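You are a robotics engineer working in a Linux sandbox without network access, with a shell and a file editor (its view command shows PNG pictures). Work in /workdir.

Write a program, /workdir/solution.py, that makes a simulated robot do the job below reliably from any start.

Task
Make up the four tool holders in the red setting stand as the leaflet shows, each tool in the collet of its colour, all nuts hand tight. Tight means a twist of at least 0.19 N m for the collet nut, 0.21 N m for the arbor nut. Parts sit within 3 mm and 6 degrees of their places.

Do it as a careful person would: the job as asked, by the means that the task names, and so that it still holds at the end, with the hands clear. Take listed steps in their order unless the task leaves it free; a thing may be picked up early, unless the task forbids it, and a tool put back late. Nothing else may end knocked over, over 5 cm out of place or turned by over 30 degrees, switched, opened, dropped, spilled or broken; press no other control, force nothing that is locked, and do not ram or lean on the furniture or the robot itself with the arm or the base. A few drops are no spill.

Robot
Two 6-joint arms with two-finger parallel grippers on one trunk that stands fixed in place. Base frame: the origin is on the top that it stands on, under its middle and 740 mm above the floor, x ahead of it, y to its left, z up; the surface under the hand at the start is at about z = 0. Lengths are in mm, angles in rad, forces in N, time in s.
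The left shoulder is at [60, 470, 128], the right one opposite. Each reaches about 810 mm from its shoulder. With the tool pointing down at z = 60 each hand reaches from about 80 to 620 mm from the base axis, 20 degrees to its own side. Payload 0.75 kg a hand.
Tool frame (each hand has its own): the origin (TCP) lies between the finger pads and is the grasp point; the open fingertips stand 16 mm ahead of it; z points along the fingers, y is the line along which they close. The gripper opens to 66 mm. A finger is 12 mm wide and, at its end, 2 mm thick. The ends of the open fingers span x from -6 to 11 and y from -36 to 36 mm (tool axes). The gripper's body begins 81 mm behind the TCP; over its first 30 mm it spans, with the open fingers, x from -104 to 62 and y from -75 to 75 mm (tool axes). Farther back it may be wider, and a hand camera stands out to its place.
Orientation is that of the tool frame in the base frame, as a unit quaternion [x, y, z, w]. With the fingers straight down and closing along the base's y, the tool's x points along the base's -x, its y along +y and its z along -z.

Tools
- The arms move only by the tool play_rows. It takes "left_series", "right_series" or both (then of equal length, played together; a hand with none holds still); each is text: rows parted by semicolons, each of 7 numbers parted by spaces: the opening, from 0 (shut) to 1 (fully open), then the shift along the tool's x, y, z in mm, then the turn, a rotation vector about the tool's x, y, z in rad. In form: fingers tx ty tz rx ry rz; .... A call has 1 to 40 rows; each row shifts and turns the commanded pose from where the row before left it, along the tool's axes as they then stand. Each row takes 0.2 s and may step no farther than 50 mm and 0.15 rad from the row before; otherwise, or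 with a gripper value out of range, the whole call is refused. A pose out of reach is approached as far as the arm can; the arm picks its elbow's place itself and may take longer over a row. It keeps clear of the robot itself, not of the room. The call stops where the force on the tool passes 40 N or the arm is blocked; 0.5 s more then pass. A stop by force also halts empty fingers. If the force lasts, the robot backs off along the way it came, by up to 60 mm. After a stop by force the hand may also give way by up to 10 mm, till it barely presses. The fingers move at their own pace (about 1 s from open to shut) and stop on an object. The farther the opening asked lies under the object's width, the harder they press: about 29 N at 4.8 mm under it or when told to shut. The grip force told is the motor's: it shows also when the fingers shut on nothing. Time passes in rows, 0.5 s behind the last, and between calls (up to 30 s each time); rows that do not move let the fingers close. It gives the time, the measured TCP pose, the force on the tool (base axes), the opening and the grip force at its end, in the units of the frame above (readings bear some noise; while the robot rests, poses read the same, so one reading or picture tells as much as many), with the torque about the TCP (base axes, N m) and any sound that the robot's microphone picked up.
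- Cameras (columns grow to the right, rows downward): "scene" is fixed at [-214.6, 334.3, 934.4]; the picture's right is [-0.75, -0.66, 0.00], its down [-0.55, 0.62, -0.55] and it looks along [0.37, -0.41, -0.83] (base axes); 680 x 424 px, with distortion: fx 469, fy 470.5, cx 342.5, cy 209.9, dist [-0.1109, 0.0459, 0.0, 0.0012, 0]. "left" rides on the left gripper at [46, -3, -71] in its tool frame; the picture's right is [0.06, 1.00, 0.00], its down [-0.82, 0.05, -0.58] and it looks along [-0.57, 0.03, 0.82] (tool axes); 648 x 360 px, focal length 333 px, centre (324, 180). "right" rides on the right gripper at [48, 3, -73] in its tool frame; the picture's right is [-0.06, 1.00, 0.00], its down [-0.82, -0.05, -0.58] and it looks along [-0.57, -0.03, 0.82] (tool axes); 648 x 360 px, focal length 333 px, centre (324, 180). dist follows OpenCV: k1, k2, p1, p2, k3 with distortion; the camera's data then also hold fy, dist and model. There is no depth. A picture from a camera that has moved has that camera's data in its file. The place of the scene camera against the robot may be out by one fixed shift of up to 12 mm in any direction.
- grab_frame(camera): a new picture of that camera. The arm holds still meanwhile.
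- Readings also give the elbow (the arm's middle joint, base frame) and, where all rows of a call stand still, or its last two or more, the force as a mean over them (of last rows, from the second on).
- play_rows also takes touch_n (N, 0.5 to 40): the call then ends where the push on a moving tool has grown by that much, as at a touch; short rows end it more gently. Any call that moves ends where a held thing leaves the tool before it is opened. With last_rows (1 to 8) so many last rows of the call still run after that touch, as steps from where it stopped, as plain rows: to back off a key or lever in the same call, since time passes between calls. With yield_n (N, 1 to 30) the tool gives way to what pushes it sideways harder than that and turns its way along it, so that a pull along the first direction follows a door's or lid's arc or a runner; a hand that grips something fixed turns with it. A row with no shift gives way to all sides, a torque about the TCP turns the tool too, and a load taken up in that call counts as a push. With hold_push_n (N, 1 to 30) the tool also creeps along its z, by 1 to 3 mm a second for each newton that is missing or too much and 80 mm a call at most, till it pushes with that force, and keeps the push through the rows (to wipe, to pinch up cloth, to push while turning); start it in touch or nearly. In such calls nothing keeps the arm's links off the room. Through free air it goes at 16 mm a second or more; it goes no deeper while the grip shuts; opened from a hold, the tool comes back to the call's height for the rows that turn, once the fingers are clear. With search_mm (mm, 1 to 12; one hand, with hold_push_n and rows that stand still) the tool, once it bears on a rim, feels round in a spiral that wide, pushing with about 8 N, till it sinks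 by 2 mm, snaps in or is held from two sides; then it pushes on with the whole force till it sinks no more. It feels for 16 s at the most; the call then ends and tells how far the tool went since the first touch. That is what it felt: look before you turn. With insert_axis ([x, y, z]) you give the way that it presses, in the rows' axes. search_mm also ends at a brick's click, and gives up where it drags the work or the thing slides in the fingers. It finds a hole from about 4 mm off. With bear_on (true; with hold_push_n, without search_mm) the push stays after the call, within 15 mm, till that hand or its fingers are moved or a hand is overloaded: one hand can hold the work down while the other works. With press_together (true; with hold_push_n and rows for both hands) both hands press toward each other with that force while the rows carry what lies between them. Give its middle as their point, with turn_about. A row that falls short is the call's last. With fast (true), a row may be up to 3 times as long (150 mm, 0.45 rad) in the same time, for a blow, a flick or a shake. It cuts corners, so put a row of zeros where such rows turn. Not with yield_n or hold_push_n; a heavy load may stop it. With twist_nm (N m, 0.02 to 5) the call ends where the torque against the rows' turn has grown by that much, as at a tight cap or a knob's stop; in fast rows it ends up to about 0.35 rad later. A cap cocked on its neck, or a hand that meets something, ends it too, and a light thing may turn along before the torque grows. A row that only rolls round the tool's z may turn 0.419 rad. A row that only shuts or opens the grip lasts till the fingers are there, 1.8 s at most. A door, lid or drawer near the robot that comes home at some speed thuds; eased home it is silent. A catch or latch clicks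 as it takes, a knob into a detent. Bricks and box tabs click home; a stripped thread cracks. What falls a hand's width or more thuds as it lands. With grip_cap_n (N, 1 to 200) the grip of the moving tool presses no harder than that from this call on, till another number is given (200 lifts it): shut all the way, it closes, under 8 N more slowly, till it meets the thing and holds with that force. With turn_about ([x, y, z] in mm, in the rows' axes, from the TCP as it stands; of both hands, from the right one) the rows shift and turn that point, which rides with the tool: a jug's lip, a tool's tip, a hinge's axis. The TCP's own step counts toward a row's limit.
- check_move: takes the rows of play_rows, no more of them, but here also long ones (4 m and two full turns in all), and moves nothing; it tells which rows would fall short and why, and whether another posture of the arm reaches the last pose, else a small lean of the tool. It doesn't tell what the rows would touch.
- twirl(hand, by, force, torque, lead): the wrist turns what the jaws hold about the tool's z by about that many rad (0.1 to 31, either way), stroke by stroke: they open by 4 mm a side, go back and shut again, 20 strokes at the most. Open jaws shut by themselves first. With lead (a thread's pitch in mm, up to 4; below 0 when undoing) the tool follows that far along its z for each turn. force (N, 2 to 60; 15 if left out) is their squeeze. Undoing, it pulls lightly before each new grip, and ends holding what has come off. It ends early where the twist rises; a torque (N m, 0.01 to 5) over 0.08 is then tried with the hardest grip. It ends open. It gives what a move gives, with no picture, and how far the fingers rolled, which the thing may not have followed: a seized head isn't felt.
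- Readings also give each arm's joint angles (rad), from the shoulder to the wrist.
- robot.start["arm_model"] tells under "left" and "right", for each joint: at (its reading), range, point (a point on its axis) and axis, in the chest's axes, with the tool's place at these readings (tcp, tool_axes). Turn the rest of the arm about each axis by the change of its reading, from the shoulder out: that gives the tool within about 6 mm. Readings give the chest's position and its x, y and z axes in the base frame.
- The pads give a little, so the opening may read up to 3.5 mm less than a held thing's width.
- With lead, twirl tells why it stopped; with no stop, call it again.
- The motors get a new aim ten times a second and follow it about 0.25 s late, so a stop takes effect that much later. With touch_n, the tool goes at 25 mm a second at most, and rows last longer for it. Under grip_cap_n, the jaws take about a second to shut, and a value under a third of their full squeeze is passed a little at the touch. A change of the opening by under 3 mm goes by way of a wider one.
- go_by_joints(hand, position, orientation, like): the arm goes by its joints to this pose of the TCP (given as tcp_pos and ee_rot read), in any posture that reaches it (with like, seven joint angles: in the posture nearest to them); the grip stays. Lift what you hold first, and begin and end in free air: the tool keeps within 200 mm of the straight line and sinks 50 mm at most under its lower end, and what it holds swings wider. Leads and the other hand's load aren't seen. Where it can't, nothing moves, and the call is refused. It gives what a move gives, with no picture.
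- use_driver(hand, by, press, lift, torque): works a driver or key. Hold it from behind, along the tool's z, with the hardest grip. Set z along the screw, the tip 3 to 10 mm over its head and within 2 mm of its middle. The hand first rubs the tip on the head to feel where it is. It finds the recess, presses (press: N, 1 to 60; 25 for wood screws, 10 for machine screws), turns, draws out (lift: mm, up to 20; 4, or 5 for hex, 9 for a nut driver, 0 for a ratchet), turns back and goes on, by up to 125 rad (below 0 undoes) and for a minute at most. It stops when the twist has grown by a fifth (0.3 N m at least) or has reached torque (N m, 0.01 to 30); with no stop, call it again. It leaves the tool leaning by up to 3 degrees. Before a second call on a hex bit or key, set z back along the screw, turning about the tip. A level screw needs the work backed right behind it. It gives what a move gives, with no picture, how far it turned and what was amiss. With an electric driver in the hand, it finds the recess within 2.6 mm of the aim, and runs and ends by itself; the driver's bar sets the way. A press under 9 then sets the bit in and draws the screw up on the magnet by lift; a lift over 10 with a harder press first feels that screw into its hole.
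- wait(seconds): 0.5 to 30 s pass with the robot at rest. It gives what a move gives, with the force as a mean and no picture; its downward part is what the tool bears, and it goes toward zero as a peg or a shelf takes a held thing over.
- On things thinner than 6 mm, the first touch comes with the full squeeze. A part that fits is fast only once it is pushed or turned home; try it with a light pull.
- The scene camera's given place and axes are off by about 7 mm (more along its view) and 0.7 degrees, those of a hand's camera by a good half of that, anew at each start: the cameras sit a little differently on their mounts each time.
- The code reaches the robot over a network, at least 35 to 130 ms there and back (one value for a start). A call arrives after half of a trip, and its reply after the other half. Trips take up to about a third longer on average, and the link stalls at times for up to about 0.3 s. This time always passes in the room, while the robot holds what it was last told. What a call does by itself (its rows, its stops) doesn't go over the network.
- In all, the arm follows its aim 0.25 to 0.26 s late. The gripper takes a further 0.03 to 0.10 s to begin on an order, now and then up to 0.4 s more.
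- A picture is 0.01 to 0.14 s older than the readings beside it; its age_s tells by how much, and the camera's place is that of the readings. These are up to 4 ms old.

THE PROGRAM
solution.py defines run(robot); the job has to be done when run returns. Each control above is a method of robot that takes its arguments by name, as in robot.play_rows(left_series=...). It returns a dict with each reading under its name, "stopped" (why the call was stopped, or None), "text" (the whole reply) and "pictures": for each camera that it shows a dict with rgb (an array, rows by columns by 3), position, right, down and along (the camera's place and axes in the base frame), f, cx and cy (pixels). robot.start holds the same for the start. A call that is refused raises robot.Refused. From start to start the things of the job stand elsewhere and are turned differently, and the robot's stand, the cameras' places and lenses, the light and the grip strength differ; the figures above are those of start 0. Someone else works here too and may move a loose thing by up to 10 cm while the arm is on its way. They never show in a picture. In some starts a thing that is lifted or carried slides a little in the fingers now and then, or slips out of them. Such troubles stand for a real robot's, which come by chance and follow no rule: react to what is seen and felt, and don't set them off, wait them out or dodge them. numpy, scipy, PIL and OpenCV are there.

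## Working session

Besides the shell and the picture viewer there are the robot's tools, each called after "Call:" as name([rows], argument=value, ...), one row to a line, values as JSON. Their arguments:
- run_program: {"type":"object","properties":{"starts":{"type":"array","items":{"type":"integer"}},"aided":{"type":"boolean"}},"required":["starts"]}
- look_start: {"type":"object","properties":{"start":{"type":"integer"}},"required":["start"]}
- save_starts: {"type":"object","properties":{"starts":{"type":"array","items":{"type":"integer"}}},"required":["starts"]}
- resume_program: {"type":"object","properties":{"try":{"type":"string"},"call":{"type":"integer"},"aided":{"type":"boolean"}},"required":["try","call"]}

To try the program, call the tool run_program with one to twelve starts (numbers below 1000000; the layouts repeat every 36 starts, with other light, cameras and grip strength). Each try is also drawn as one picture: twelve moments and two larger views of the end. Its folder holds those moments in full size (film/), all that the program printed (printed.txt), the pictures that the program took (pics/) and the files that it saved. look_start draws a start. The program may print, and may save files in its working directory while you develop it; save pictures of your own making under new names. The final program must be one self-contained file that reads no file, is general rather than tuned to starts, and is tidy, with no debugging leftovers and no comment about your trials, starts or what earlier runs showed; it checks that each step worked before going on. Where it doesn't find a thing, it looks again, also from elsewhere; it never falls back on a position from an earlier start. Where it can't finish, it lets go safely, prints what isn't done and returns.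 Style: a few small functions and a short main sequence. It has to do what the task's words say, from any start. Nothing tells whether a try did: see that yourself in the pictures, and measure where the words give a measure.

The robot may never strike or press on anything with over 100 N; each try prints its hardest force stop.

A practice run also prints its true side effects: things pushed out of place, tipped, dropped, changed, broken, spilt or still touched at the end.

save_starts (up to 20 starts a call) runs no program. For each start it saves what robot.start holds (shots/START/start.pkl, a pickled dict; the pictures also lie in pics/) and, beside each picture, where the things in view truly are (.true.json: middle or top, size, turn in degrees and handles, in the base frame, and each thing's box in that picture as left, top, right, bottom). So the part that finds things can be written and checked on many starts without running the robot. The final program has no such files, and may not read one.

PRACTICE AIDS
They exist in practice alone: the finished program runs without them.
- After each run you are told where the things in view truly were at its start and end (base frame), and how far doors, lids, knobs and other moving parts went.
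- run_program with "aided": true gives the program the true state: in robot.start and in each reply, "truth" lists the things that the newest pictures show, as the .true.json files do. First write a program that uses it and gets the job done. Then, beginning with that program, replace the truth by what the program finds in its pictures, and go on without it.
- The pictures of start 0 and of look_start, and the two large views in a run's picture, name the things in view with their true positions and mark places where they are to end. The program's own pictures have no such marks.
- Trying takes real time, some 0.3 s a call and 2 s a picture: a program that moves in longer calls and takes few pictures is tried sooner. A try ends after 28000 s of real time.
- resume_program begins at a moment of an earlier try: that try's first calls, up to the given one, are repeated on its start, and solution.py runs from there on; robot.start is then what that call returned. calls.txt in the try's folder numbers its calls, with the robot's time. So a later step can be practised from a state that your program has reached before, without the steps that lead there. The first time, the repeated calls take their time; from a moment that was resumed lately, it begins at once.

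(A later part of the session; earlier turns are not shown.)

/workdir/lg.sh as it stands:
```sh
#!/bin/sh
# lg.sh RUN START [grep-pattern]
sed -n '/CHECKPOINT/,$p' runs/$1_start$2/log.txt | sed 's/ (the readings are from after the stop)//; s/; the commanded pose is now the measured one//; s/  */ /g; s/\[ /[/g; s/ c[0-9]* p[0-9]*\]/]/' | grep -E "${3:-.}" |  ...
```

Call:
run_program(starts=[20,21,22,23,24,25,26,27,28,29], aided=true)

```text
start 20: the program ran to its end; ended at 1421 s after 1409 calls; force stops 0; side effects: none; picture: runs/027_start20/film.png
truly, at the start (base frame, mm): collet chuck middle [191.0, 170.0, 23.0], turned -14.0 degrees; yellow collet middle [343.0, -31.0, 17.0], turned 32.0 degrees; drill middle [429.0, -452.0, 56.0], turned -91.0 degrees; collet chuck middle [252.0, 406.0, 22.0], turned -81.0 degrees; blue collet middle [245.0, -551.0, 17.0], turned 37.0 degrees; reamer middle [432.0, -308.0, 58.0], turned -91.0 degrees; collet chuck middle [94.0, 176.0, 22.0], turned -50.0 degrees; green collet middle [37.0, -172.0, 17.0], turned 63.0 degrees; end mill middle [430.0, -380.0, 50.0], turned -91.0 degrees; brush arbor middle [348.0, 121.0, 22.0], turned -157.0 degrees; spacer sleeve middle [392.0, -342.0, 32.0], turned 70.0 degrees; deburring brush middle [228.0, -345.0, 31.0], turned -91.0 degrees; brush washer middle [226.0, -418.0, 29.0], turned -91.0 degrees; collet nut middle [312.0, -305.0, 35.0], turned -91.0 degrees; collet nut middle [298.0, -384.0, 35.0], turned -34.0 degrees; collet nut middle [372.0, -431.0, 35.0], turned 24.0 degrees
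truly, at the end (base frame, mm): collet chuck middle [245.0, -63.0, 77.0], turned 89.0 degrees; yellow collet middle [245.0, 107.0, 135.0], turned -3.0 degrees; drill middle [245.0, 107.0, 166.0], turned 156.0 degrees; collet chuck middle [245.0, 108.0, 77.0], turned -91.0 degrees; reamer middle [246.0, 22.0, 168.0], turned -37.0 degrees; collet chuck middle [245.0, 22.0, 77.0], turned 89.0 degrees; green collet middle [245.0, -63.0, 135.0], turned 74.0 degrees; end mill middle [246.0, -63.0, 160.0], turned -41.0 degrees; brush arbor middle [245.0, -147.0, 91.0], turned 89.0 degrees; deburring brush middle [245.0, -147.0, 141.0], turned -71.0 degrees; brush washer middle [245.0, -147.0, 152.0], turned -65.0 degrees; collet nut middle [245.0, 22.0, 142.0], turned 95.0 degrees; collet nut middle [245.0, -63.0, 142.0], turned 143.0 degrees; collet nut middle [245.0, 108.0, 142.0], turned -23.0 degrees; arbor nut middle [245.0, -147.0, 164.0], turned 131.0 degrees; collet board middle [322.0, -377.0, 12.0], turned -91.0 degrees
Starting over: the right arm was stopped on its way
All four holders are made up.

start 21: the program ran to its end; ended at 1403 s after 1312 calls; force stops 1, the hardest at 45 N; side effects: none; picture: runs/027_start21/film.png
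truly, at the start (base frame, mm): collet chuck middle [380.0, 17.0, 22.0], turned 21.0 degrees; yellow collet middle [576.0, -389.0, 17.0], turned 98.0 degrees; drill middle [453.0, -367.0, 56.0], turned -90.0 degrees; collet chuck middle [243.0, 427.0, 23.0], turned -107.0 degrees; blue collet middle [518.0, -435.0, 17.0], turned 58.0 degrees; reamer middle [453.0, -223.0, 58.0], turned -90.0 degrees; collet chuck middle [315.0, 237.0, 22.0], turned 9.0 degrees; end mill middle [453.0, -295.0, 50.0], turned -90.0 degrees; brush arbor middle [398.0, 444.0, 22.0], turned -1.0 degrees; spacer sleeve middle [250.0, -195.0, 32.0], turned -90.0 degrees; deburring brush middle [250.0, -265.0, 31.0], turned -90.0 degrees; brush washer middle [396.0, -341.0, 29.0], turned 140.0 degrees; collet nut middle [355.0, -219.0, 35.0], turned 169.0 degrees; collet nut middle [333.0, -295.0, 35.0], turned -90.0 degrees; collet nut middle [333.0, -367.0, 35.0], turned -90.0 degrees; arbor nut middle [250.0, -397.0, 31.0], turned -90.0 degrees
truly, at the end (base frame, mm): collet chuck middle [295.0, -12.0, 77.0], turned -90.0 degrees; yellow collet middle [295.0, 158.0, 135.0], turned 77.0 degrees; drill middle [295.0, 158.0, 166.0], turned -174.0 degrees; collet chuck middle [295.0, 73.0, 77.0], turned 90.0 degrees; blue collet middle [296.0, 73.0, 135.0], turned 61.0 degrees; reamer middle [296.0, 73.0, 168.0], turned -38.0 degrees; collet chuck middle [295.0, 158.0, 77.0], turned 90.0 degrees; green collet middle [294.0, -12.0, 135.0], turned -85.0 degrees; end mill middle [343.0, -46.0, 16.0], turned 134.0 degrees; brush arbor middle [295.0, -97.0, 91.0], turned 91.0 degrees; spacer sleeve middle [250.0, -195.0, 32.0], turned -90.0 degrees; deburring brush middle [250.0, -265.0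, 31.0], turned -90.0 degrees; brush washer middle [396.0, -341.0, 29.0], turned 140.0 degrees; collet nut middle [355.0, -219.0, 35.0], turned 169.0 degrees; collet nut middle [333.0, -295.0, 35.0], turned -90.0 degrees; collet nut middle [333.0, -367.0, 35.0], turned -90.0 degrees
Starting over: the chuck was not where it had been
Starting over: the left hand was stopped
Starting over: the yellow collet was not where it had been
Starting over: the right arm was stopped on its way
Starting over: the fingers missed the end mill
Starting over: the end mill was not where it had been
Starting over: the fingers missed the end mill
Starting over: the end mill was not where it had been
Starting over: the end mill was not where it had been
Starting over: the end mill was not where it had been
Starting over: the end mill was not where it had been
Starting over: there is no way to take the end mill
Starting over: there is no way to take the end mill
Starting over: there is no way to take the end mill
Starting over: there is no way to take the end mill
Starting over: there is no way to take the end mill
Starting over: there is no way to take the end mill
Not done: end mill at T6, collet nut at T4, collet nut at T5, collet nut at T6, spacer at T7, brush at T7, washer at T7, arbor nut at T7

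start 22: the program ran to its end; ended at 2175 s after 2047 calls; force stops 0; side effects: none; picture: runs/027_start22/film.png
truly, at the start (base frame, mm): collet chuck middle [216.0, 455.0, 22.0], turned 9.0 degrees; yellow collet middle [373.0, -468.0, 17.0], turned -98.0 degrees; drill middle [451.0, -354.0, 56.0], turned -88.0 degrees; collet chuck middle [300.0, 261.0, 22.0], turned -161.0 degrees; blue collet middle [552.0, -170.0, 17.0], turned 96.0 degrees; reamer middle [445.0, -210.0, 58.0], turned -88.0 degrees; collet chuck middle [395.0, 64.0, 22.0], turned -45.0 degrees; green collet middle [531.0, -422.0, 17.0], turned -139.0 degrees; end mill middle [448.0, -282.0, 50.0], turned -88.0 degrees; brush arbor middle [390.0, 464.0, 22.0], turned -4.0 degrees; spacer sleeve middle [241.0, -190.0, 32.0], turned -88.0 degrees; deburring brush middle [247.0, -250.0, 31.0], turned 0.0 degrees; brush washer middle [251.0, -389.0, 29.0], turned 151.0 degrees; collet nut middle [339.0, -246.0, 35.0], turned 3.0 degrees; collet nut middle [395.0, -181.0, 35.0], turned 96.0 degrees; collet nut middle [331.0, -359.0, 35.0], turned -88.0 degrees
truly, at the end (base frame, mm): collet chuck middle [295.0, 72.0, 77.0], turned 89.0 degrees; yellow collet middle [295.0, 157.0, 135.0], turned 148.0 degrees; drill middle [295.0, 157.0, 166.0], turned 171.0 degrees; collet chuck middle [295.0, 157.0, 77.0], turned 89.0 degrees; blue collet middle [295.0, 72.0, 135.0], turned 14.0 degrees; reamer middle [295.0, 72.0, 168.0], turned -62.0 degrees; collet chuck middle [295.0, -12.0, 77.0], turned -91.0 degrees; green collet middle [294.0, -12.0, 135.0], turned -91.0 degrees; end mill middle [294.0, -12.0, 160.0], turned -60.0 degrees; brush arbor middle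 [295.0, -98.0, 91.0], turned 89.0 degrees; spacer sleeve middle [295.0, -98.0, 126.0], turned 45.0 degrees; deburring brush middle [295.0, -98.0, 141.0], turned 12.0 degrees; brush washer middle [295.0, -98.0, 152.0], turned -174.0 degrees; collet nut middle [295.0, 157.0, 142.0], turned -71.0 degrees; collet nut middle [295.0, 72.0, 142.0], turned 27.0 degrees; collet nut middle [295.0, -12.0, 142.0], turned -167.0 degrees
Starting over: the yellow collet was not where it had been
Starting over: the drill does not go in
Starting over: the drill was not where it had been
Starting over: the fingers missed the drill
Starting over: the fingers missed the drill
Starting over: the fingers missed the drill
Starting over: the fingers missed the drill
Starting over: the fingers missed the drill
Starting over: the fingers missed the drill
Starting over: the drill was not where it had been
Starting over: the right arm was stopped on its way
All four holders are made up.

start 23: the program ran to its end; ended at 1601 s after 1559 calls; force stops 0; side effects: none; picture: runs/027_start23/film.png
truly, at the start (base frame, mm): collet chuck middle [401.0, -15.0, 22.0], turned -12.0 degrees; yellow collet middle [191.0, -486.0, 17.0], turned 97.0 degrees; collet chuck middle [202.0, 411.0, 22.0], turned -84.0 degrees; blue collet middle [77.0, -236.0, 17.0], turned -82.0 degrees; reamer middle [453.0, -223.0, 58.0], turned -90.0 degrees; collet chuck middle [153.0, 142.0, 22.0], turned -67.0 degrees; green collet middle [429.0, 49.0, 17.0], turned -27.0 degrees; brush arbor middle [373.0, 87.0, 22.0], turned 166.0 degrees; spacer sleeve middle [273.0, -187.0, 32.0], turned -167.0 degrees; deburring brush middle [250.0, -265.0, 31.0], turned -90.0 degrees; brush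 washer middle [405.0, -254.0, 29.0], turned -97.0 degrees; collet nut middle [333.0, -223.0, 35.0], turned -90.0 degrees; collet nut middle [338.0, -309.0, 35.0], turned -99.0 degrees; collet nut middle [333.0, -367.0, 35.0], turned -90.0 degrees; arbor nut middle [250.0, -397.0, 31.0], turned -90.0 degrees; collet board middle [345.0, -295.0, 12.0], turned -90.0 degrees
truly, at the end (base frame, mm): collet chuck middle [295.0, 73.0, 77.0], turned -91.0 degrees; yellow collet middle [295.0, 158.0, 135.0], turned -31.0 degrees; drill middle [295.0, 158.0, 166.0], turned -177.0 degrees; collet chuck middle [295.0, 157.0, 77.0], turned -91.0 degrees; blue collet middle [294.0, 73.0, 135.0], turned -92.0 degrees; reamer middle [294.0, 73.0, 168.0], turned -39.0 degrees; collet chuck middle [295.0, -12.0, 77.0], turned 89.0 degrees; end mill middle [296.0, -12.0, 160.0], turned -52.0 degrees; brush arbor middle [295.0, -98.0, 91.0], turned -91.0 degrees; spacer sleeve middle [295.0, -98.0, 126.0], turned -140.0 degrees; deburring brush middle [295.0, -98.0, 141.0], turned -78.0 degrees; brush washer middle [295.0, -98.0, 152.0], turned -72.0 degrees; collet nut middle [295.0, 157.0, 142.0], turned 80.0 degrees; collet nut middle [295.0, 73.0, 142.0], turned 64.0 degrees; collet nut middle [295.0, -12.0, 142.0], turned 106.0 degrees; arbor nut middle [295.0, -98.0, 164.0], turned 100.0 degrees
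Starting over: the chuck was not where it had been
All four holders are made up.

start 24: the program ran to its end; ended at 1783 s after 1825 calls; force stops 0; side effects: none; picture: runs/027_start24/film.png
truly, at the start (base frame, mm): collet chuck middle [284.0, 138.0, 23.0], turned -77.0 degrees; yellow collet middle [462.0, -142.0, 17.0], turned 114.0 degrees; drill middle [453.0, -467.0, 56.0], turned -90.0 degrees; collet chuck middle [314.0, 376.0, 22.0], turned 141.0 degrees; reamer middle [453.0, -323.0, 58.0], turned -90.0 degrees; collet chuck middle [442.0, 137.0, 22.0], turned 102.0 degrees; green collet middle [241.0, -573.0, 17.0], turned 36.0 degrees; end mill middle [453.0, -395.0, 50.0], turned -90.0 degrees; brush arbor middle [149.0, 194.0, 22.0], turned -31.0 degrees; spacer sleeve middle [250.0, -295.0, 32.0], turned -90.0 degrees; deburring brush middle [250.0, -365.0, 31.0], turned -90.0 degrees; brush washer middle [250.0, -438.0, 29.0], turned -90.0 degrees; collet nut middle [333.0, -323.0, 35.0], turned -90.0 degrees; collet nut middle [333.0, -395.0, 35.0], turned -90.0 degrees; collet nut middle [333.0, -467.0, 35.0], turned -90.0 degrees; arbor nut middle [280.0, -501.0, 31.0], turned 11.0 degrees
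truly, at the end (base frame, mm): collet chuck middle [295.0, 58.0, 77.0], turned 89.0 degrees; yellow collet middle [295.0, 58.0, 135.0], turned -122.0 degrees; drill middle [295.0, 58.0, 166.0], turned -67.0 degrees; collet chuck middle [295.0, -112.0, 77.0], turned 89.0 degrees; blue collet middle [295.0, -27.0, 135.0], turned -19.0 degrees; reamer middle [295.0, -27.0, 168.0], turned -91.0 degrees; collet chuck middle [295.0, -27.0, 77.0], turned -91.0 degrees; green collet middle [295.0, -112.0, 135.0], turned 84.0 degrees; end mill middle [295.0, -112.0, 160.0], turned -108.0 degrees; brush arbor middle [295.0, -197.0, 91.0], turned -91.0 degrees; deburring brush middle [295.0, -197.0, 141.0], turned -117.0 degrees; brush washer middle [295.0, -197.0, 152.0], turned -100.0 degrees; collet nut middle [295.0, -112.0, 142.0], turned 91.0 degrees; collet nut middle [295.0, 58.0, 142.0], turned 69.0 degrees; collet nut middle [295.0, -27.0, 142.0], turned 134.0 degrees; arbor nut middle [295.0, -197.0, 164.0], turned -141.0 degrees
Starting over: the right hand was stopped
Starting over: the chuck was not where it had been
Starting over: the drill does not go in
Starting over: the drill was not where it had been
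Starting over: the fingers missed the drill
Starting over: the drill was not where it had been
Starting over: the brush has slipped out
Starting over: the right arm was stopped on its way
All four holders are made up.

start 25: the program ran to its end; ended at 544 s after 490 calls; force stops 0; side effects: none; picture: runs/027_start25/film.png
truly, at the start (base frame, mm): collet chuck middle [447.0, 191.0, 22.0], turned 94.0 degrees; yellow collet middle [310.0, -179.0, 11.0], turned 172.0 degrees; drill middle [457.0, -394.0, 56.0], turned -84.0 degrees; collet chuck middle [167.0, 338.0, 22.0], turned 63.0 degrees; blue collet middle [522.0, -216.0, 17.0], turned 109.0 degrees; reamer middle [443.0, -251.0, 58.0], turned -84.0 degrees; collet chuck middle [365.0, 57.0, 22.0], turned 67.0 degrees; green collet middle [143.0, 7.0, 17.0], turned -75.0 degrees; brush arbor middle [202.0, 81.0, 23.0], turned -17.0 degrees; spacer sleeve middle [342.0, -336.0, 32.0], turned 95.0 degrees; deburring brush middle [245.0, -312.0, 31.0], turned -84.0 degrees; brush washer middle [252.0, -385.0, 29.0], turned -84.0 degrees; collet nut middle [323.0, -262.0, 35.0], turned -84.0 degrees; collet nut middle [403.0, -422.0, 35.0], turned 87.0 degrees; collet nut middle [325.0, -429.0, 35.0], turned -137.0 degrees; arbor nut middle [258.0, -444.0, 31.0], turned -84.0 degrees
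truly, at the end (base frame, mm): collet chuck middle [295.0, -13.0, 77.0], turned -90.0 degrees; yellow collet middle [310.0, -179.0, 11.0], turned 172.0 degrees; drill middle [457.0, -394.0, 56.0], turned -84.0 degrees; collet chuck middle [19.0, 343.0, 20.0], turned -80.0 degrees; blue collet middle [522.0, -216.0, 17.0], turned 109.0 degrees; reamer middle [443.0, -251.0, 58.0], turned -84.0 degrees; collet chuck middle [295.0, 72.0, 77.0], turned -90.0 degrees; green collet middle [143.0, 7.0, 17.0], turned -75.0 degrees; end mill middle [450.0, -322.0, 50.0], turned -84.0 degrees; brush arbor middle [202.0, 81.0, 23.0], turned -17.0 degrees; spacer sleeve middle [342.0, -336.0, 32.0], turned 95.0 degrees; deburring brush middle [245.0, -312.0, 31.0], turned -84.0 degrees; brush washer middle [252.0, -385.0, 29.0], turned -84.0 degrees; collet nut middle [323.0, -262.0, 35.0], turned -84.0 degrees; collet nut middle [403.0, -422.0, 35.0], turned 87.0 degrees; collet nut middle [325.0, -429.0, 35.0], turned -137.0 degrees
Starting over: the left arm was stopped on its way
Starting over: there is no way to take the chuck
Starting over: there is no way to take the chuck
Starting over: there is no way to take the chuck
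Starting over: there is no way to take the chuck
Starting over: there is no way to take the chuck
Starting over: there is no way to take the chuck
Starting over: there is no way to take the chuck
Starting over: there is no way to take the chuck
Starting over: there is no way to take the chuck
Starting over: there is no way to take the chuck
Starting over: there is no way to take the chuck
Starting over: there is no way to take the chuck
Starting over: there is no way to take the chuck
Not done: arbor at T7, chuck at T4, yellow collet at T4, blue collet at T5, green collet at T6, drill at T4, reamer at T5, end mill at T6, collet nut at T4, collet nut at T5, collet nut at T6, spacer at T7, brush at T7, washer at T7, arbor nut at T7

start 26: the program ran to its end; ended at 1465 s after 1537 calls; force stops 0; side effects: none; picture: runs/027_start26/film.png
truly, at the start (base frame, mm): collet chuck middle [140.0, 319.0, 22.0], turned 42.0 degrees; yellow collet middle [389.0, -240.0, 17.0], turned -10.0 degrees; drill middle [459.0, -565.0, 56.0], turned -86.0 degrees; collet chuck middle [207.0, -101.0, 22.0], turned 6.0 degrees; blue collet middle [299.0, -721.0, 17.0], turned 55.0 degrees; reamer middle [450.0, -421.0, 58.0], turned -86.0 degrees; collet chuck middle [136.0, 135.0, 22.0], turned -61.0 degrees; green collet middle [162.0, -333.0, 17.0], turned -3.0 degrees; end mill middle [455.0, -493.0, 50.0], turned -86.0 degrees; brush arbor middle [365.0, 121.0, 22.0], turned -167.0 degrees; spacer sleeve middle [373.0, -407.0, 32.0], turned -91.0 degrees; deburring brush middle [250.0, -476.0, 31.0], turned -86.0 degrees; brush washer middle [255.0, -549.0, 29.0], turned -86.0 degrees; collet nut middle [402.0, -484.0, 35.0], turned -25.0 degrees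; collet nut middle [335.0, -501.0, 35.0], turned -86.0 degrees; collet nut middle [364.0, -565.0, 35.0], turned 45.0 degrees
truly, at the end (base frame, mm): collet chuck middle [295.0, -127.0, 77.0], turned 89.0 degrees; drill middle [295.0, -42.0, 166.0], turned -11.0 degrees; collet chuck middle [295.0, -213.0, 77.0], turned -91.0 degrees; reamer middle [295.0, -128.0, 168.0], turned -43.0 degrees; collet chuck middle [295.0, -43.0, 77.0], turned 89.0 degrees; green collet middle [295.0, -213.0, 135.0], turned -6.0 degrees; end mill middle [295.0, -213.0, 160.0], turned -40.0 degrees; brush arbor middle [295.0, -297.0, 91.0], turned 89.0 degrees; deburring brush middle [295.0, -297.0, 141.0], turned -48.0 degrees; brush washer middle [318.0, -561.0, 29.0], turned -52.0 degrees; collet nut middle [295.0, -43.0, 142.0], turned -160.0 degrees; collet nut middle [295.0, -127.0, 142.0], turned 109.0 degrees; collet nut middle [295.0, -213.0, 142.0], turned -121.0 degrees; arbor nut middle [259.0, -608.0, 31.0], turned -86.0 degrees; collet board middle [347.0, -500.0, 12.0], turned -86.0 degrees
Starting over: the left arm was stopped on its way
Starting over: the right arm was stopped on its way
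Starting over: there is no way to take the washer
Starting over: there is no way to take the washer
Starting over: there is no way to take the washer
Starting over: there is no way to take the washer
Starting over: there is no way to take the washer
Starting over: there is no way to take the washer
Starting over: there is no way to take the washer
Starting over: there is no way to take the washer
Starting over: the washer was not where it had been
Starting over: there is no way to take the washer
Starting over: there is no way to take the washer
Starting over: there is no way to take the washer
Starting over: there is no way to take the washer
Not done: washer at T7, arbor nut at T7

start 27: the program ran to its end; ended at 1712 s after 1692 calls; force stops 0; side effects: none; picture: runs/027_start27/film.png
truly, at the start (base frame, mm): collet chuck middle [46.0, 194.0, 23.0], turned 37.0 degrees; yellow collet middle [341.0, -639.0, 17.0], turned 13.0 degrees; drill middle [453.0, -567.0, 56.0], turned -90.0 degrees; collet chuck middle [50.0, 113.0, 22.0], turned -67.0 degrees; blue collet middle [648.0, -503.0, 17.0], turned -156.0 degrees; reamer middle [453.0, -423.0, 58.0], turned -90.0 degrees; collet chuck middle [374.0, -37.0, 22.0], turned -57.0 degrees; green collet middle [97.0, -273.0, 17.0], turned 30.0 degrees; end mill middle [453.0, -495.0, 50.0], turned -90.0 degrees; brush arbor middle [113.0, -152.0, 23.0], turned 151.0 degrees; spacer sleeve middle [250.0, -395.0, 32.0], turned -90.0 degrees; deburring brush middle [250.0, -465.0, 31.0], turned -90.0 degrees; brush washer middle [397.0, -534.0, 29.0], turned 27.0 degrees; collet nut middle [333.0, -423.0, 35.0], turned -90.0 degrees; collet nut middle [333.0, -495.0, 35.0], turned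 -90.0 degrees; collet nut middle [333.0, -567.0, 35.0], turned -90.0 degrees
truly, at the end (base frame, mm): collet chuck middle [295.0, -43.0, 77.0], turned -91.0 degrees; yellow collet middle [295.0, -43.0, 135.0], turned 152.0 degrees; drill middle [295.0, -43.0, 166.0], turned 0.0 degrees; collet chuck middle [295.0, -127.0, 77.0], turned 89.0 degrees; blue collet middle [295.0, -127.0, 135.0], turned 4.0 degrees; reamer middle [295.0, -127.0, 168.0], turned -17.0 degrees; collet chuck middle [295.0, -213.0, 77.0], turned 89.0 degrees; green collet middle [295.0, -213.0, 135.0], turned 0.0 degrees; end mill middle [295.0, -214.0, 160.0], turned -41.0 degrees; brush arbor middle [295.0, -297.0, 91.0], turned 89.0 degrees; deburring brush middle [295.0, -297.0, 141.0], turned -93.0 degrees; brush washer middle [295.0, -297.0, 152.0], turned 69.0 degrees; collet nut middle [295.0, -213.0, 142.0], turned 50.0 degrees; collet nut middle [295.0, -43.0, 142.0], turned 133.0 degrees; collet nut middle [295.0, -127.0, 142.0], turned 117.0 degrees; arbor nut middle [295.0, -297.0, 164.0], turned -104.0 degrees
Starting over: the right arm was stopped on its way
All four holders are made up.

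start 28: the program ran to its end; ended at 930 s after 939 calls; force stops 0; side effects: none; picture: runs/027_start28/film.png
truly, at the start (base frame, mm): collet chuck middle [162.0, 57.0, 22.0], turned -96.0 degrees; yellow collet middle [131.0, -125.0, 17.0], turned 175.0 degrees; drill middle [449.0, -490.0, 56.0], turned -89.0 degrees; collet chuck middle [337.0, 75.0, 20.0], turned -155.0 degrees; reamer middle [447.0, -346.0, 58.0], turned -89.0 degrees; collet chuck middle [175.0, 227.0, 22.0], turned 106.0 degrees; end mill middle [448.0, -418.0, 50.0], turned -89.0 degrees; brush arbor middle [376.0, 184.0, 22.0], turned -99.0 degrees; spacer sleeve middle [244.0, -321.0, 32.0], turned -89.0 degrees; deburring brush middle [245.0, -391.0, 31.0], turned -89.0 degrees; brush washer middle [246.0, -464.0, 29.0], turned -89.0 degrees; collet nut middle [327.0, -348.0, 35.0], turned -89.0 degrees; collet nut middle [328.0, -420.0, 35.0], turned -89.0 degrees; collet nut middle [343.0, -505.0, 35.0], turned -65.0 degrees; arbor nut middle [247.0, -523.0, 31.0], turned -89.0 degrees; collet board middle [340.0, -420.0, 12.0], turned -89.0 degrees
truly, at the end (base frame, mm): collet chuck middle [245.0, 57.0, 77.0], turned 90.0 degrees; yellow collet middle [245.0, 57.0, 135.0], turned 179.0 degrees; drill middle [449.0, -490.0, 56.0], turned -89.0 degrees; collet chuck middle [245.0, -112.0, 77.0], turned -90.0 degrees; blue collet middle [245.0, -27.0, 135.0], turned 131.0 degrees; reamer middle [447.0, -346.0, 58.0], turned -89.0 degrees; collet chuck middle [245.0, -27.0, 77.0], turned -89.0 degrees; end mill middle [448.0, -418.0, 50.0], turned -89.0 degrees; brush arbor middle [245.0, -198.0, 91.0], turned 90.0 degrees; spacer sleeve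 middle [244.0, -321.0, 32.0], turned -89.0 degrees; deburring brush middle [245.0, -391.0, 31.0], turned -89.0 degrees; brush washer middle [246.0, -464.0, 29.0], turned -89.0 degrees; collet nut middle [327.0, -348.0, 35.0], turned -89.0 degrees; collet nut middle [328.0, -420.0, 35.0], turned -89.0 degrees; collet nut middle [343.0, -505.0, 35.0], turned -65.0 degrees; arbor nut middle [247.0, -523.0, 31.0], turned -89.0 degrees
Starting over: the left hand was stopped
Starting over: the chuck has slipped out
Starting over: the left hand was stopped
Starting over: the right arm was stopped on its way
Starting over: there is no way to take the green collet
Starting over: there is no way to take the green collet
Starting over: there is no way to take the green collet
Starting over: there is no way to take the green collet
Starting over: there is no way to take the green collet
Starting over: there is no way to take the green collet
Starting over: there is no way to take the green collet
Starting over: there is no way to take the green collet
Starting over: there is no way to take the green collet
Starting over: there is no way to take the green collet
Starting over: there is no way to take the green collet
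Starting over: there is no way to take the green collet
Starting over: there is no way to take the green collet
Starting over: there is no way to take the green collet
Not done: green collet at T6, drill at T4, reamer at T5, end mill at T6, collet nut at T4, collet nut at T5, collet nut at T6, spacer at T7, brush at T7, washer at T7, arbor nut at T7

start 29: the program ran to its end; ended at 2566 s after 2619 calls; force stops 0; side effects: none; picture: runs/027_start29/film.png
truly, at the start (base frame, mm): collet chuck middle [387.0, 278.0, 22.0], turned -140.0 degrees; yellow collet middle [383.0, -179.0, 17.0], turned 36.0 degrees; drill middle [453.0, -467.0, 56.0], turned -90.0 degrees; collet chuck middle [240.0, 328.0, 73.0], turned -85.0 degrees; blue collet middle [370.0, -558.0, 17.0], turned 134.0 degrees; reamer middle [453.0, -323.0, 58.0], turned -90.0 degrees; collet chuck middle [96.0, 330.0, 22.0], turned -161.0 degrees; green collet middle [400.0, -56.0, 17.0], turned 169.0 degrees; end mill middle [453.0, -395.0, 50.0], turned -90.0 degrees; brush arbor middle [144.0, 237.0, 22.0], turned 101.0 degrees; spacer sleeve middle [230.0, -299.0, 32.0], turned -9.0 degrees; deburring brush middle [250.0, -365.0, 31.0], turned -90.0 degrees; brush washer middle [250.0, -438.0, 29.0], turned -90.0 degrees; collet nut middle [333.0, -323.0, 35.0], turned -90.0 degrees; collet nut middle [339.0, -467.0, 35.0], turned 100.0 degrees; collet nut middle [402.0, -371.0, 35.0], turned -74.0 degrees
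truly, at the end (base frame, mm): collet chuck middle [295.0, -113.0, 77.0], turned 89.0 degrees; drill middle [295.0, 58.0, 166.0], turned -45.0 degrees; collet chuck middle [295.0, 58.0, 77.0], turned -91.0 degrees; blue collet middle [295.0, -28.0, 135.0], turned -165.0 degrees; reamer middle [295.0, -28.0, 168.0], turned -78.0 degrees; collet chuck middle [295.0, -28.0, 77.0], turned -91.0 degrees; green collet middle [295.0, -113.0, 135.0], turned -169.0 degrees; end mill middle [295.0, -112.0, 160.0], turned -42.0 degrees; brush arbor middle [295.0, -198.0, 91.0], turned -89.0 degrees; spacer sleeve middle [230.0, -299.0, 32.0], turned -9.0 degrees; deburring brush middle [250.0, -365.0, 31.0], turned -90.0 degrees; brush washer middle [250.0, -438.0, 29.0], turned -90.0 degrees; collet nut middle [295.0, -28.0, 142.0], turned 104.0 degrees; collet nut middle [295.0, 58.0, 142.0], turned -56.0 degrees; collet nut middle [295.0, -113.0, 142.0], turned 107.0 degrees; arbor nut middle [250.0, -497.0, 31.0], turned -90.0 degrees
Starting over: there is no free way for the left arm
Starting over: the left hand was stopped
Starting over: the left hand was stopped
Starting over: the left hand was stopped
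Starting over: the left hand was stopped
Starting over: the left hand was stopped
Starting over: the left hand was stopped
Starting over: the chuck was not where it had been
Starting over: the chuck was not where it had been
Starting over: the collet nut was not where it had been
Starting over: the collet nut was not where it had been
Starting over: the collet nut was not where it had been
Starting over: there is no way to take the collet nut
Starting over: there is no way to take the collet nut
Starting over: there is no way to take the collet nut
Starting over: there is no way to take the collet nut
Starting over: there is no way to take the collet nut
Starting over: there is no way to take the collet nut
Starting over: there is no way to take the collet nut
Starting over: there is no way to take the collet nut
Starting over: the fingers missed the collet nut
Starting over: the collet nut was not where it had been
Starting over: the collet nut was not where it had been
Not done: collet nut at T6, spacer at T7, brush at T7, washer at T7, arbor nut at T7
```

```bash
cd /workdir; python summ.py 027 | sed "s/{.*}//"; for s in 21 25 28; do echo == $s; ./lg.sh 027 $s "TROUBLE|INJECT|SEARCH|found|PLAN|left the tool|force" 190 | uniq -f1 | head -40; done
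```

```text
027_start20 done 17 1421.1 c1409 p156  cpu 156 rss 368    tw [0.5, 0.59, 0.62, 0.47]
027_start21 done 9 1403.0 c1312 p203  cpu 257 rss 370    tw []
027_start22 done 17 2174.7 c2047 p217  cpu 244 rss 353 BAD ['TRUE collet chuck [294.0, -12.0, 84.0] yaw -98.0 tilt 4']  tw [0.54, 0.49, 0.46, 0.5]
027_start23 done 17 1601.3 c1559 p157  cpu 172 rss 358 BAD ['TRUE arbor nut [253.0, -396.0, 87.0] yaw -89.0 tilt 1']  tw [0.54, 0.69, 0.46, 0.49]
027_start24 done 17 1783.2 c1825 p193  cpu 198 rss 352    tw [0.55, 0.55, 0.46, 0.47]
027_start25 done 2  544.2 c490 p78  cpu 134 rss 360    tw []
027_start26 done 15 1465.2 c1537 p189  cpu 198 rss 371    tw [0.59, 0.65, 0.52]
027_start27 done 17 1712.1 c1692 p217  cpu 225 rss 385    tw [0.59, 0.5, 0.56, 0.49]
027_start28 done 6  929.7 c939 p133  cpu 193 rss 368    tw []
027_start29 done 12 2566.2 c2619 p400  cpu 504 rss 380    tw [0.57, 0.45, 0.6]
== 21
[191.8] SEARCH chuck
[212.8] found chuck 0.35 [213. -728.43 58.56] [-0.01 0.88 0.48]
[239.4] SEARCH chuck
[453.6] found chuck 0.55 [240.67 428.75 23.26] [0.29 0.95 -0.05]
[453.6] TROUBLE the chuck was not where it had been
[470.1] PLAN chuck cost 6.4 take 3.6 from [379.04 21.04 22.73] to [296. -8.94 99. ] [0. 0. 1.]
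[542.5] PLAN chuck cost 0.1 take 0.1 from [295.98 -9.89 85.04] to [296. -8.94 99. ] [0. 0. 1.]
[611.3] PLAN chuck cost 10.8 take 6.8 from [240.33 428.48 23.89] to [295.36 76.05 99. ] [0. 0. 1.]
[674.1] PLAN arbor cost 21.9 take 8.3 from [397.16 448.61 22.44] to [124.7 -65.3 22.75] [-0.71 -0.71 0. ]
[711.3] PLAN arbor cost 6.0 take 4.4 from [117.05 -69.86 22.26] to [296.65 -93.94 99. ] [0. 0. 1.]
[776.3] PLAN chuck cost 24.4 take 15.5 from [313.84 239.84 22.74] to [294.71 161.05 99. ] [0. 0. 1.]
[787.7] CALL play_rows [] stopped stopped in row 2 (left hand): the force on the tool passed its limit at 45 N | F[-0.3, -1.6, 4.2] T[0.1, -0.04, -0.02] gap 40.0
[787.7] TROUBLE the left hand was stopped
[797.7] PLAN chuck cost 27.6 take 18.0 from [313.83 239.91 22.56] to [294.71 161.05 99. ] [0. 0. 1.]
[873.6] SEARCH yellow collet
[887.1] found yellow collet 0.48 [656.55 -388.48 17.42] [-0. -0. 1.]
[887.1] TROUBLE the yellow collet was not where it had been
[895.0] PLAN yellow collet cost 5.0 take 2.3 from [653.92 -387.89 17.78] to [294.71 161.05 125. ] [0. 0. 1.]
[945.4] PLAN blue collet cost 2.2 take 1.1 from [521.27 -429.59 17.74] to [295.36 76.05 125. ] [0. 0. 1.]
[976.5] PLAN green collet cost 1.6 take 1.1 from [547.67 -303.74 17.44] to [296. -8.94 125. ] [0. 0. 1.]
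[1012.2] PLAN drill cost 4.5 take 1.8 from [457.98 -361.75 55.4 ] to [294.71 161.05 118. ] [0. 0. 1.]
[1059.5] PLAN reamer cost 1.9 take 0.8 from [455.05 -217.16 57.97] to [295.36 76.05 118. ] [0. 0. 1.]
[1097.9] PLAN end mill cost 0.8 take 0.4 from [456.09 -288.08 49.69] to [296. -8.94 118. ] [0. 0. 1.]
[1111.3] INJECTED DROP end mill [362.67 -83.41 217.27]
[1113.3] TROUBLE the right arm was stopped on its way
[1118.1] SEARCH end mill
[1134.0] found end mill 0.46 [343.64 -45.09 24.63] [-0.85 0. 0.52]
[1145.3] PLAN end mill cost 14.0 take 7.6 from [348.17 -49.83 26.42] to [296. -8.94 118. ] [0. 0. 1.]
[1155.8] TROUBLE the fingers missed the end mill
[1179.8] SEARCH end mill
[1190.0] found end mill 0.47 [353.74 -65.09 49.94] [-0.77 0.39 -0.51]
[1190.0] TROUBLE the end mill was not where it had been
[1205.4] PLAN end mill cost 1.5 take 0.9 from [336.47 -60.7 44.08] to [296. -8.94 118. ] [0. 0. 1.]
[1214.9] TROUBLE the fingers missed the end mill
[1232.7] SEARCH end mill
[1242.0] found end mill 0.52 [340.38 -60.77 39.07] [0.74 -0.44 0.51]
[1242.0] TROUBLE the end mill was not where it had been
[1269.3] SEARCH end mill
[1284.3] found end mill 0.63 [347.6 -60.2 63.46] [0.21 -0.46 0.86]
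[1284.3] TROUBLE the end mill was not where it had been
== 25
[201.0] SEARCH yellow collet
[215.0] found yellow collet 0.49 [306.04 -178.12 13.42] [0.04 -1. 0.05]
[215.0] SEARCH reamer
[235.4] found reamer 0.48 [438.51 -250.71 57.99] [-0. 0. 1.]
[257.7] PLAN chuck cost 5.9 take 3.1 from [442.2 191.05 22.26] to [290.79 -11.87 99. ] [0. 0. 1.]
[346.9] PLAN chuck cost 8.2 take 6.6 from [360.99 57.24 22.94] to [290.89 73.13 99. ] [0. 0. 1.]
[411.2] PLAN chuck cost 23.3 take 9.1 from [163.04 337.79 22.42] to [112.75 160. 22.75] [-1. 0. 0.]
[431.3] CALL play_rows [] stopped stopped in row 25 (left hand): the held thing left the tool | F[0.2, -0.8, 0.8] T[-0.02, 0.05, 0.02] gap 0.2
[431.3] TROUBLE the left arm was stopped on its way
[435.8] SEARCH chuck
[448.8] found chuck 0.52 [14.82 344.27 20.23] [0.97 -0.02 0.25]
[456.0] TROUBLE there is no way to take the chuck
== 28
[198.1] SEARCH green collet
[210.4] found green collet 0.64 [208.52 -558.36 11.68] [0.92 -0.38 0.1 ]
[242.4] PLAN chuck cost 12.3 take 3.2 from [332.66 73.18 21.47] to [239.86 56.31 99. ] [0. 0. 1.]
[292.1] PLAN chuck cost 2.1 take 1.7 from [240.31 56.75 84.2 ] to [238.64 -113.69 99. ] [0. 0. 1.]
[354.2] PLAN chuck cost 12.8 take 8.0 from [170.46 224.91 23.21] to [239.25 -28.69 99. ] [0. 0. 1.]
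[422.8] PLAN chuck cost 14.2 take 8.3 from [155.4 57.59 23.01] to [239.86 56.31 99. ] [0. 0. 1.]
[434.8] CALL play_rows [] stopped stopped in row 6 (left hand): the held thing left the tool | F[0.3, 2.4, 0.8] T[-0.05, 0.04, 0.02] gap 0.0
[434.8] TROUBLE the left hand was stopped
[439.1] SEARCH chuck
[449.5] found chuck 0.49 [149.55 56.92 20.05] [-0.08 -1. -0. ]
[463.5] PLAN chuck cost 17.0 take 11.7 from [150.04 57.08 22.72] to [239.86 56.31 99. ] [0. 0. 1.]
[496.1] TROUBLE the chuck has slipped out
[500.6] SEARCH chuck
[518.4] found chuck 0.48 [238.29 56.9 83.96] [0. 0. 1.]
[531.4] PLAN chuck cost 0.2 take 0.1 from [237.86 56.94 84.74] to [239.86 56.31 99. ] [0. 0. 1.]
[541.9] CALL play_rows [] stopped stopped in row 8 (left hand): the held thing left the tool | F[0.6, -2.3, 0.5] T[0.01, 0.02, -0.01] gap 0.1
[541.9] TROUBLE the left hand was stopped
[546.4] SEARCH chuck
[566.3] found chuck 0.54 [239.39 55.7 83.96] [0. -0. 1.]
[572.6] PLAN chuck cost 0.1 take 0.1 from [239.33 55.64 83.5 ] to [239.86 56.31 99. ] [0. 0. 1.]
[615.5] PLAN arbor cost 27.0 take 10.8 from [370.99 182.02 22.44] to [350. 6.65 22.75] [-0. -1. 0.]
[653.2] PLAN arbor cost 5.4 take 3.6 from [357.96 0.32 22.25] to [238.02 -198.68 99. ] [0. 0. 1.]
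[720.9] PLAN yellow collet cost 1.0 take 0.5 from [125.26 -125.49 16.94] to [239.86 56.31 125. ] [0. 0. 1.]
[744.8] PLAN blue collet cost 0.0 take 0.0 from [72.52 -151.26 16.44] to [239.25 -28.69 125. ] [0. 0. 1.]
[758.4] INJECTED DROP blue collet [196.88 -151.42 345.84]
[760.6] TROUBLE the right arm was stopped on its way
[764.9] SEARCH blue collet
[808.1] found blue collet 0.61 [-18.72 -289.34 11.28] [-0.58 -0.81 0.06]
[813.1] PLAN blue collet cost 15.6 take 7.6 from [-18.84 -289.68 11.61] to [239.25 -28.69 125. ] [0. 0. 1.]
[845.2] TROUBLE there is no way to take the green collet
```

```bash
cd /workdir && for s in 26 29; do echo == $s; ./lg.sh 027 $s "TROUBLE|INJECT|SEARCH|found|PLAN|left the tool|force|CHECK " 210 | uniq -f1 | awk -v s=$s '(s==26 && /PLAN washer/){p=1} s==29{p=1} p' | head -64; done
```

```text
== 26
[1345.7] PLAN washer cost 0.0 take 0.0 from [258.22 -550.89 28.05] to [296.6 -298.59 148. ] [0. 0. 1.]
[1354.4] INJECTED DROP washer [313.33 -451.54 170.24]
[1356.7] TROUBLE the right arm was stopped on its way
[1361.2] SEARCH washer
[1369.1] found washer 0.40 [329.2 -309.16 17.94] [-1. -0.09 0.01]
[1374.5] TROUBLE there is no way to take the washer
[1425.6] SEARCH washer
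[1432.7] found washer 0.59 [338.04 -257.64 29.3 ] [-0.91 -0.01 0.4 ]
[1432.7] TROUBLE the washer was not where it had been
[1440.6] TROUBLE there is no way to take the washer
== 29
[185.2] SEARCH reamer
[197.5] found reamer 0.65 [455.3 -325.08 58.04] [-0. 0. 1.]
[197.5] SEARCH chuck
[228.3] found chuck 0.54 [102.15 330.82 22.57] [-0.95 -0.32 0.01]
[515.4] PLAN chuck cost 12.7 take 3.7 from [392.78 278.16 22.51] to [298.79 -27.87 99. ] [0. 0. 1.]
[565.1] PLAN chuck cost 0.0 take 0.0 from [298.8 -27.26 85.23] to [298.13 -112.87 99. ] [0. 0. 1.]
[625.4] PLAN arbor cost 18.9 take 10.8 from [148.28 238.49 22.47] to [298.79 -27.87 99. ] [0. 0. 1.]
[673.6] PLAN arbor cost 0.5 take 0.3 from [299.57 -26.73 99.31] to [297.48 -197.87 99. ] [0. 0. 1.]
[734.6] PLAN chuck cost 25.4 take 16.4 from [101.16 331.1 22.52] to [298.79 -27.87 99. ] [0. 0. 1.]
[734.6] CHECK left hand would fall short: row 33, 34 (row 33: the arm would meet the robot's body; short by 2.0 mm and 0.122 rad; no clear posture reaches the last pose from here; it does with the tool turned b
[734.6] CHECK left hand would fall short: row 36 (row 36: the arm would meet the robot's body; short by 8.0 mm and 0.0 rad; no clear posture reaches the last pose from here; it does with the tool turned by [0.0
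[734.6] CHECK left hand would fall short: row 40 (row 40: the arm would meet the robot's body; short by 6.0 mm and 0.017 rad; no clear posture reaches the last pose from here; it does with the tool turned by [0
[734.6] CHECK left hand would fall short: row 38 (row 38: the arm would meet the robot's body; short by 8.0 mm and 0.0 rad; no clear posture reaches the last pose from here; it does with the tool turned by [0.0
[734.6] CHECK left hand would fall short: row 40 (row 40: the arm would meet the robot's body; short by 8.0 mm and 0.0 rad; no clear posture reaches the last pose from here; it does with the tool turned by [0.0
[734.6] CHECK left hand would fall short: row 40 (row 40: the arm would meet the robot's body; short by 7.0 mm and 0.0 rad; no clear posture reaches the last pose from here; it does with the tool turned by [0.0
[734.6] CHECK left hand would fall short: row 40 (row 40: the arm would meet the robot's body; short by 8.0 mm and 0.0 rad; no clear posture reaches the last pose from here; it does with the tool turned by [0.0
[734.6] CHECK left hand would fall short: row 38 (row 38: the arm would meet the robot's body; short by 8.0 mm and 0.0 rad; no clear posture reaches the last pose from here; it does with the tool turned by [0.0
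[734.6] CHECK left hand would fall short: row 9, 10, 11, 40 (row 9: the arm can't take that pose from this posture; short by 29.0 mm and 0.105 rad; no clear posture reaches the last pose from here; it does with
[734.6] CHECK left hand would fall short: row 38 (row 38: the arm would meet the robot's body; short by 8.0 mm and 0.0 rad; no clear posture reaches the last pose from here; it does with the tool turned by [0.0
[734.6] CHECK left hand would fall short: row 40 (row 40: the arm would meet the robot's body; short by 7.0 mm and 0.0 rad; no clear posture reaches the last pose from here; it does with the tool turned by [0.0
[734.6] CHECK left hand would fall short: row 40 (row 40: the arm would meet the robot's body; short by 8.0 mm and 0.0 rad; no clear posture reaches the last pose from here; it does with the tool turned by [0.0
[734.6] CHECK left hand would fall short: row 40 (row 40: the arm would meet the robot's body; short by 8.0 mm and 0.017 rad; no clear posture reaches the last pose from here; it does with the tool turned by [0
[734.6] CHECK left hand would fall short: row 40 (row 40: the arm would meet the robot's body; short by 8.0 mm and 0.0 rad; no clear posture reaches the last pose from here; it does with the tool turned by [0.0
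[734.6] CHECK left hand would fall short: row 40 (row 40: the arm would meet the robot's body; short by 7.0 mm and 0.0 rad; no clear posture reaches the last pose from here; it does with the tool turned by [0.0
[734.6] CHECK left hand would fall short: row 40 (row 40: the arm would meet the robot's body; short by 8.0 mm and 0.0 rad; no clear posture reaches the last pose from here; it does with the tool turned by [0.0
[734.6] CHECK left hand would fall short: row 40 (row 40: the arm would meet the robot's body; short by 7.0 mm and 0.0 rad; no clear posture reaches the last pose from here; it does with the tool turned by [0.0
[734.6] CHECK left hand would fall short: row 38 (row 38: the arm would meet the robot's body; short by 8.0 mm and 0.0 rad; no clear posture reaches the last pose from here; it does with the tool turned by [0.0
[734.6] CHECK left hand would fall short: row 40 (row 40: the arm would meet the robot's body; short by 7.0 mm and 0.017 rad; no clear posture reaches the last pose from here; it does with the tool turned by [0
[734.6] CHECK left hand would fall short: row 40 (row 40: the arm would meet the robot's body; short by 7.0 mm and 0.0 rad; no clear posture reaches the last pose from here; it does with the tool turned by [0.0
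[734.6] CHECK left hand would fall short: row 40 (row 40: the arm would meet the robot's body; short by 8.0 mm and 0.0 rad; no clear posture reaches the last pose from here; it does with the tool turned by [0.0
[734.6] CHECK left hand would fall short: row 40 (row 40: the arm would meet the robot's body; short by 8.0 mm and 0.017 rad; no clear posture reaches the last pose from here; it does with the tool turned by [0
[734.6] CHECK left hand would fall short: row 39 (row 39: the arm would meet the robot's body; short by 8.0 mm and 0.0 rad; no clear posture reaches the last pose from here; it does with the tool turned by [0.0
[734.6] CHECK left hand would fall short: row 40 (row 40: the arm would meet the robot's body; short by 9.0 mm and 0.017 rad; no clear posture reaches the last pose from here; it does with the tool turned by [0
[734.6] CHECK left hand would fall short: row 40 (row 40: the arm would meet the robot's body; short by 8.0 mm and 0.017 rad; no clear posture reaches the last pose from here; it does with the tool turned by [0
[734.6] CHECK left hand would fall short: row 40 (row 40: the arm would meet the robot's body; short by 8.0 mm and 0.0 rad; no clear posture reaches the last pose from here; it does with the tool turned by [0.0
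[734.6] CHECK left hand would fall short: row 37 (row 37: the arm would meet the robot's body; short by 8.0 mm and 0.0 rad; no clear posture reaches the last pose from here; it does with the tool turned by [0.0
[734.6] CHECK left hand would fall short: row 40 (row 40: the arm would meet the robot's body; short by 7.0 mm and 0.0 rad; no clear posture reaches the last pose from here; it does with the tool turned by [0.0
[734.6] CHECK left hand would fall short: row 38 (row 38: the arm would meet the robot's body; short by 8.0 mm and 0.0 rad; no clear posture reaches the last pose from here; it does with the tool turned by [0.0
[734.6] CHECK left hand would fall short: row 40 (row 40: the arm would meet the robot's body; short by 9.0 mm and 0.0 rad; no clear posture reaches the last pose from here; it does with the tool turned by [0.0
[734.6] CHECK left hand would fall short: row 40 (row 40: the arm would meet the robot's body; short by 7.0 mm and 0.0 rad; no clear posture reaches the last pose from here; it does with the tool turned by [0.0
[734.6] CHECK left hand would fall short: row 40 (row 40: the arm would meet the robot's body; short by 8.0 mm and 0.0 rad; no clear posture reaches the last pose from here; it does with the tool turned by [0.0
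[734.6] CHECK left hand would fall short: row 40 (row 40: the arm would meet the robot's body; short by 7.0 mm and 0.017 rad; no clear posture reaches the last pose from here; it does with the tool turned by [0
[734.6] CHECK left hand would fall short: row 40 (row 40: the arm would meet the robot's body; short by 8.0 mm and 0.0 rad; no clear posture reaches the last pose from here; it does with the tool turned by [0.0
[734.6] CHECK left hand would fall short: row 38 (row 38: the arm would meet the robot's body; short by 8.0 mm and 0.0 rad; no clear posture reaches the last pose from here; it does with the tool turned by [0.0
[734.6] CHECK left hand would fall short: row 40 (row 40: the arm would meet the robot's body; short by 7.0 mm and 0.0 rad; no clear posture reaches the last pose from here; it does with the tool turned by [0.0
[734.6] CHECK left hand would fall short: row 39 (row 39: the arm would meet the robot's body; short by 8.0 mm and 0.0 rad; no clear posture reaches the last pose from here; it does with the tool turned by [0.0
[734.6] CHECK left hand would fall short: row 40 (row 40: the arm would meet the robot's body; short by 9.0 mm and 0.0 rad; no clear posture reaches the last pose from here; it does with the tool turned by [0.0
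[734.6] CHECK left hand would fall short: row 40 (row 40: the arm would meet the robot's body; short by 7.0 mm and 0.0 rad; no clear posture reaches the last pose from here; it does with the tool turned by [0.0
[734.6] CHECK left hand would fall short: row 40 (row 40: the arm would meet the robot's body; short by 8.0 mm and 0.0 rad; no clear posture reaches the last pose from here; it does with the tool turned by [0.0
[734.6] CHECK left hand would fall short: row 40 (row 40: the arm would meet the robot's body; short by 5.0 mm and 0.0 rad; no clear posture reaches the last pose from here; it does with the tool turned by [0.0
[734.6] TROUBLE there is no free way for the left arm
[748.8] PLAN chuck cost 30.4 take 18.3 from [101.38 330.41 22.58] to [298.79 -27.87 99. ] [0. 0. 1.]
[748.8] CHECK left hand would fall short: row 11 (row 11: the arm would meet the robot's body; short by 4.0 mm and 0.087 rad; no clear posture reaches the last pose from here; it does with the tool turned by [0
[748.8] CHECK left hand would fall short: row 13 (row 13: the arm would meet the robot's body; short by 6.0 mm and 0.0 rad; no clear posture reaches the last pose from here; it does with the tool turned by [0.2
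[748.8] CHECK left hand would fall short: row 27 (row 27: the arm would meet the robot's body; short by 5.0 mm and 0.0 rad; no clear posture reaches the last pose from here; it does with the tool turned by [0.2
[748.8] CHECK left hand would fall short: row 15 (row 15: the arm would meet the robot's body; short by 4.0 mm and 0.0 rad; no clear posture reaches the last pose from here; it does with the tool turned by [0.2
[748.8] CHECK left hand would fall short: row 25 (row 25: the arm would meet the robot's body; short by 5.0 mm and 0.0 rad; no clear posture reaches the last pose from here; it does with the tool turned by [0.2
[748.8] CHECK left hand would fall short: row 19 (row 19: the arm would meet the robot's body; short by 5.0 mm and 0.0 rad; no clear posture reaches the last pose from here; it does with the tool turned by [0.2
[748.8] CHECK left hand would fall short: row 25 (row 25: the arm would meet the robot's body; short by 4.0 mm and 0.0 rad; no clear posture reaches the last pose from here; it does with the tool turned by [0.2
[748.8] CHECK left hand would fall short: row 24 (row 24: the arm would meet the robot's body; short by 5.0 mm and 0.0 rad; no clear posture reaches the last pose from here; it does with the tool turned by [0.2
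[748.8] CHECK left hand would fall short: row 18 (row 18: the arm would meet the robot's body; short by 4.0 mm and 0.0 rad; no clear posture reaches the last pose from here; it does with the tool turned by [0.2
[748.8] CHECK left hand would fall short: row 21 (row 21: the arm would meet the robot's body; short by 5.0 mm and 0.0 rad; no clear posture reaches the last pose from here; it does with the tool turned by [0.2
[748.8] CHECK left hand would fall short: row 16 (row 16: the arm would meet the robot's body; short by 4.0 mm and 0.0 rad; no clear posture reaches the last pose from here; it does with the tool turned by [0.2
[748.8] CHECK left hand would fall short: row 19 (row 19: the arm would meet the robot's body; short by 5.0 mm and 0.0 rad; no clear posture reaches the last pose from here; it does with the tool turned by [0.2
```

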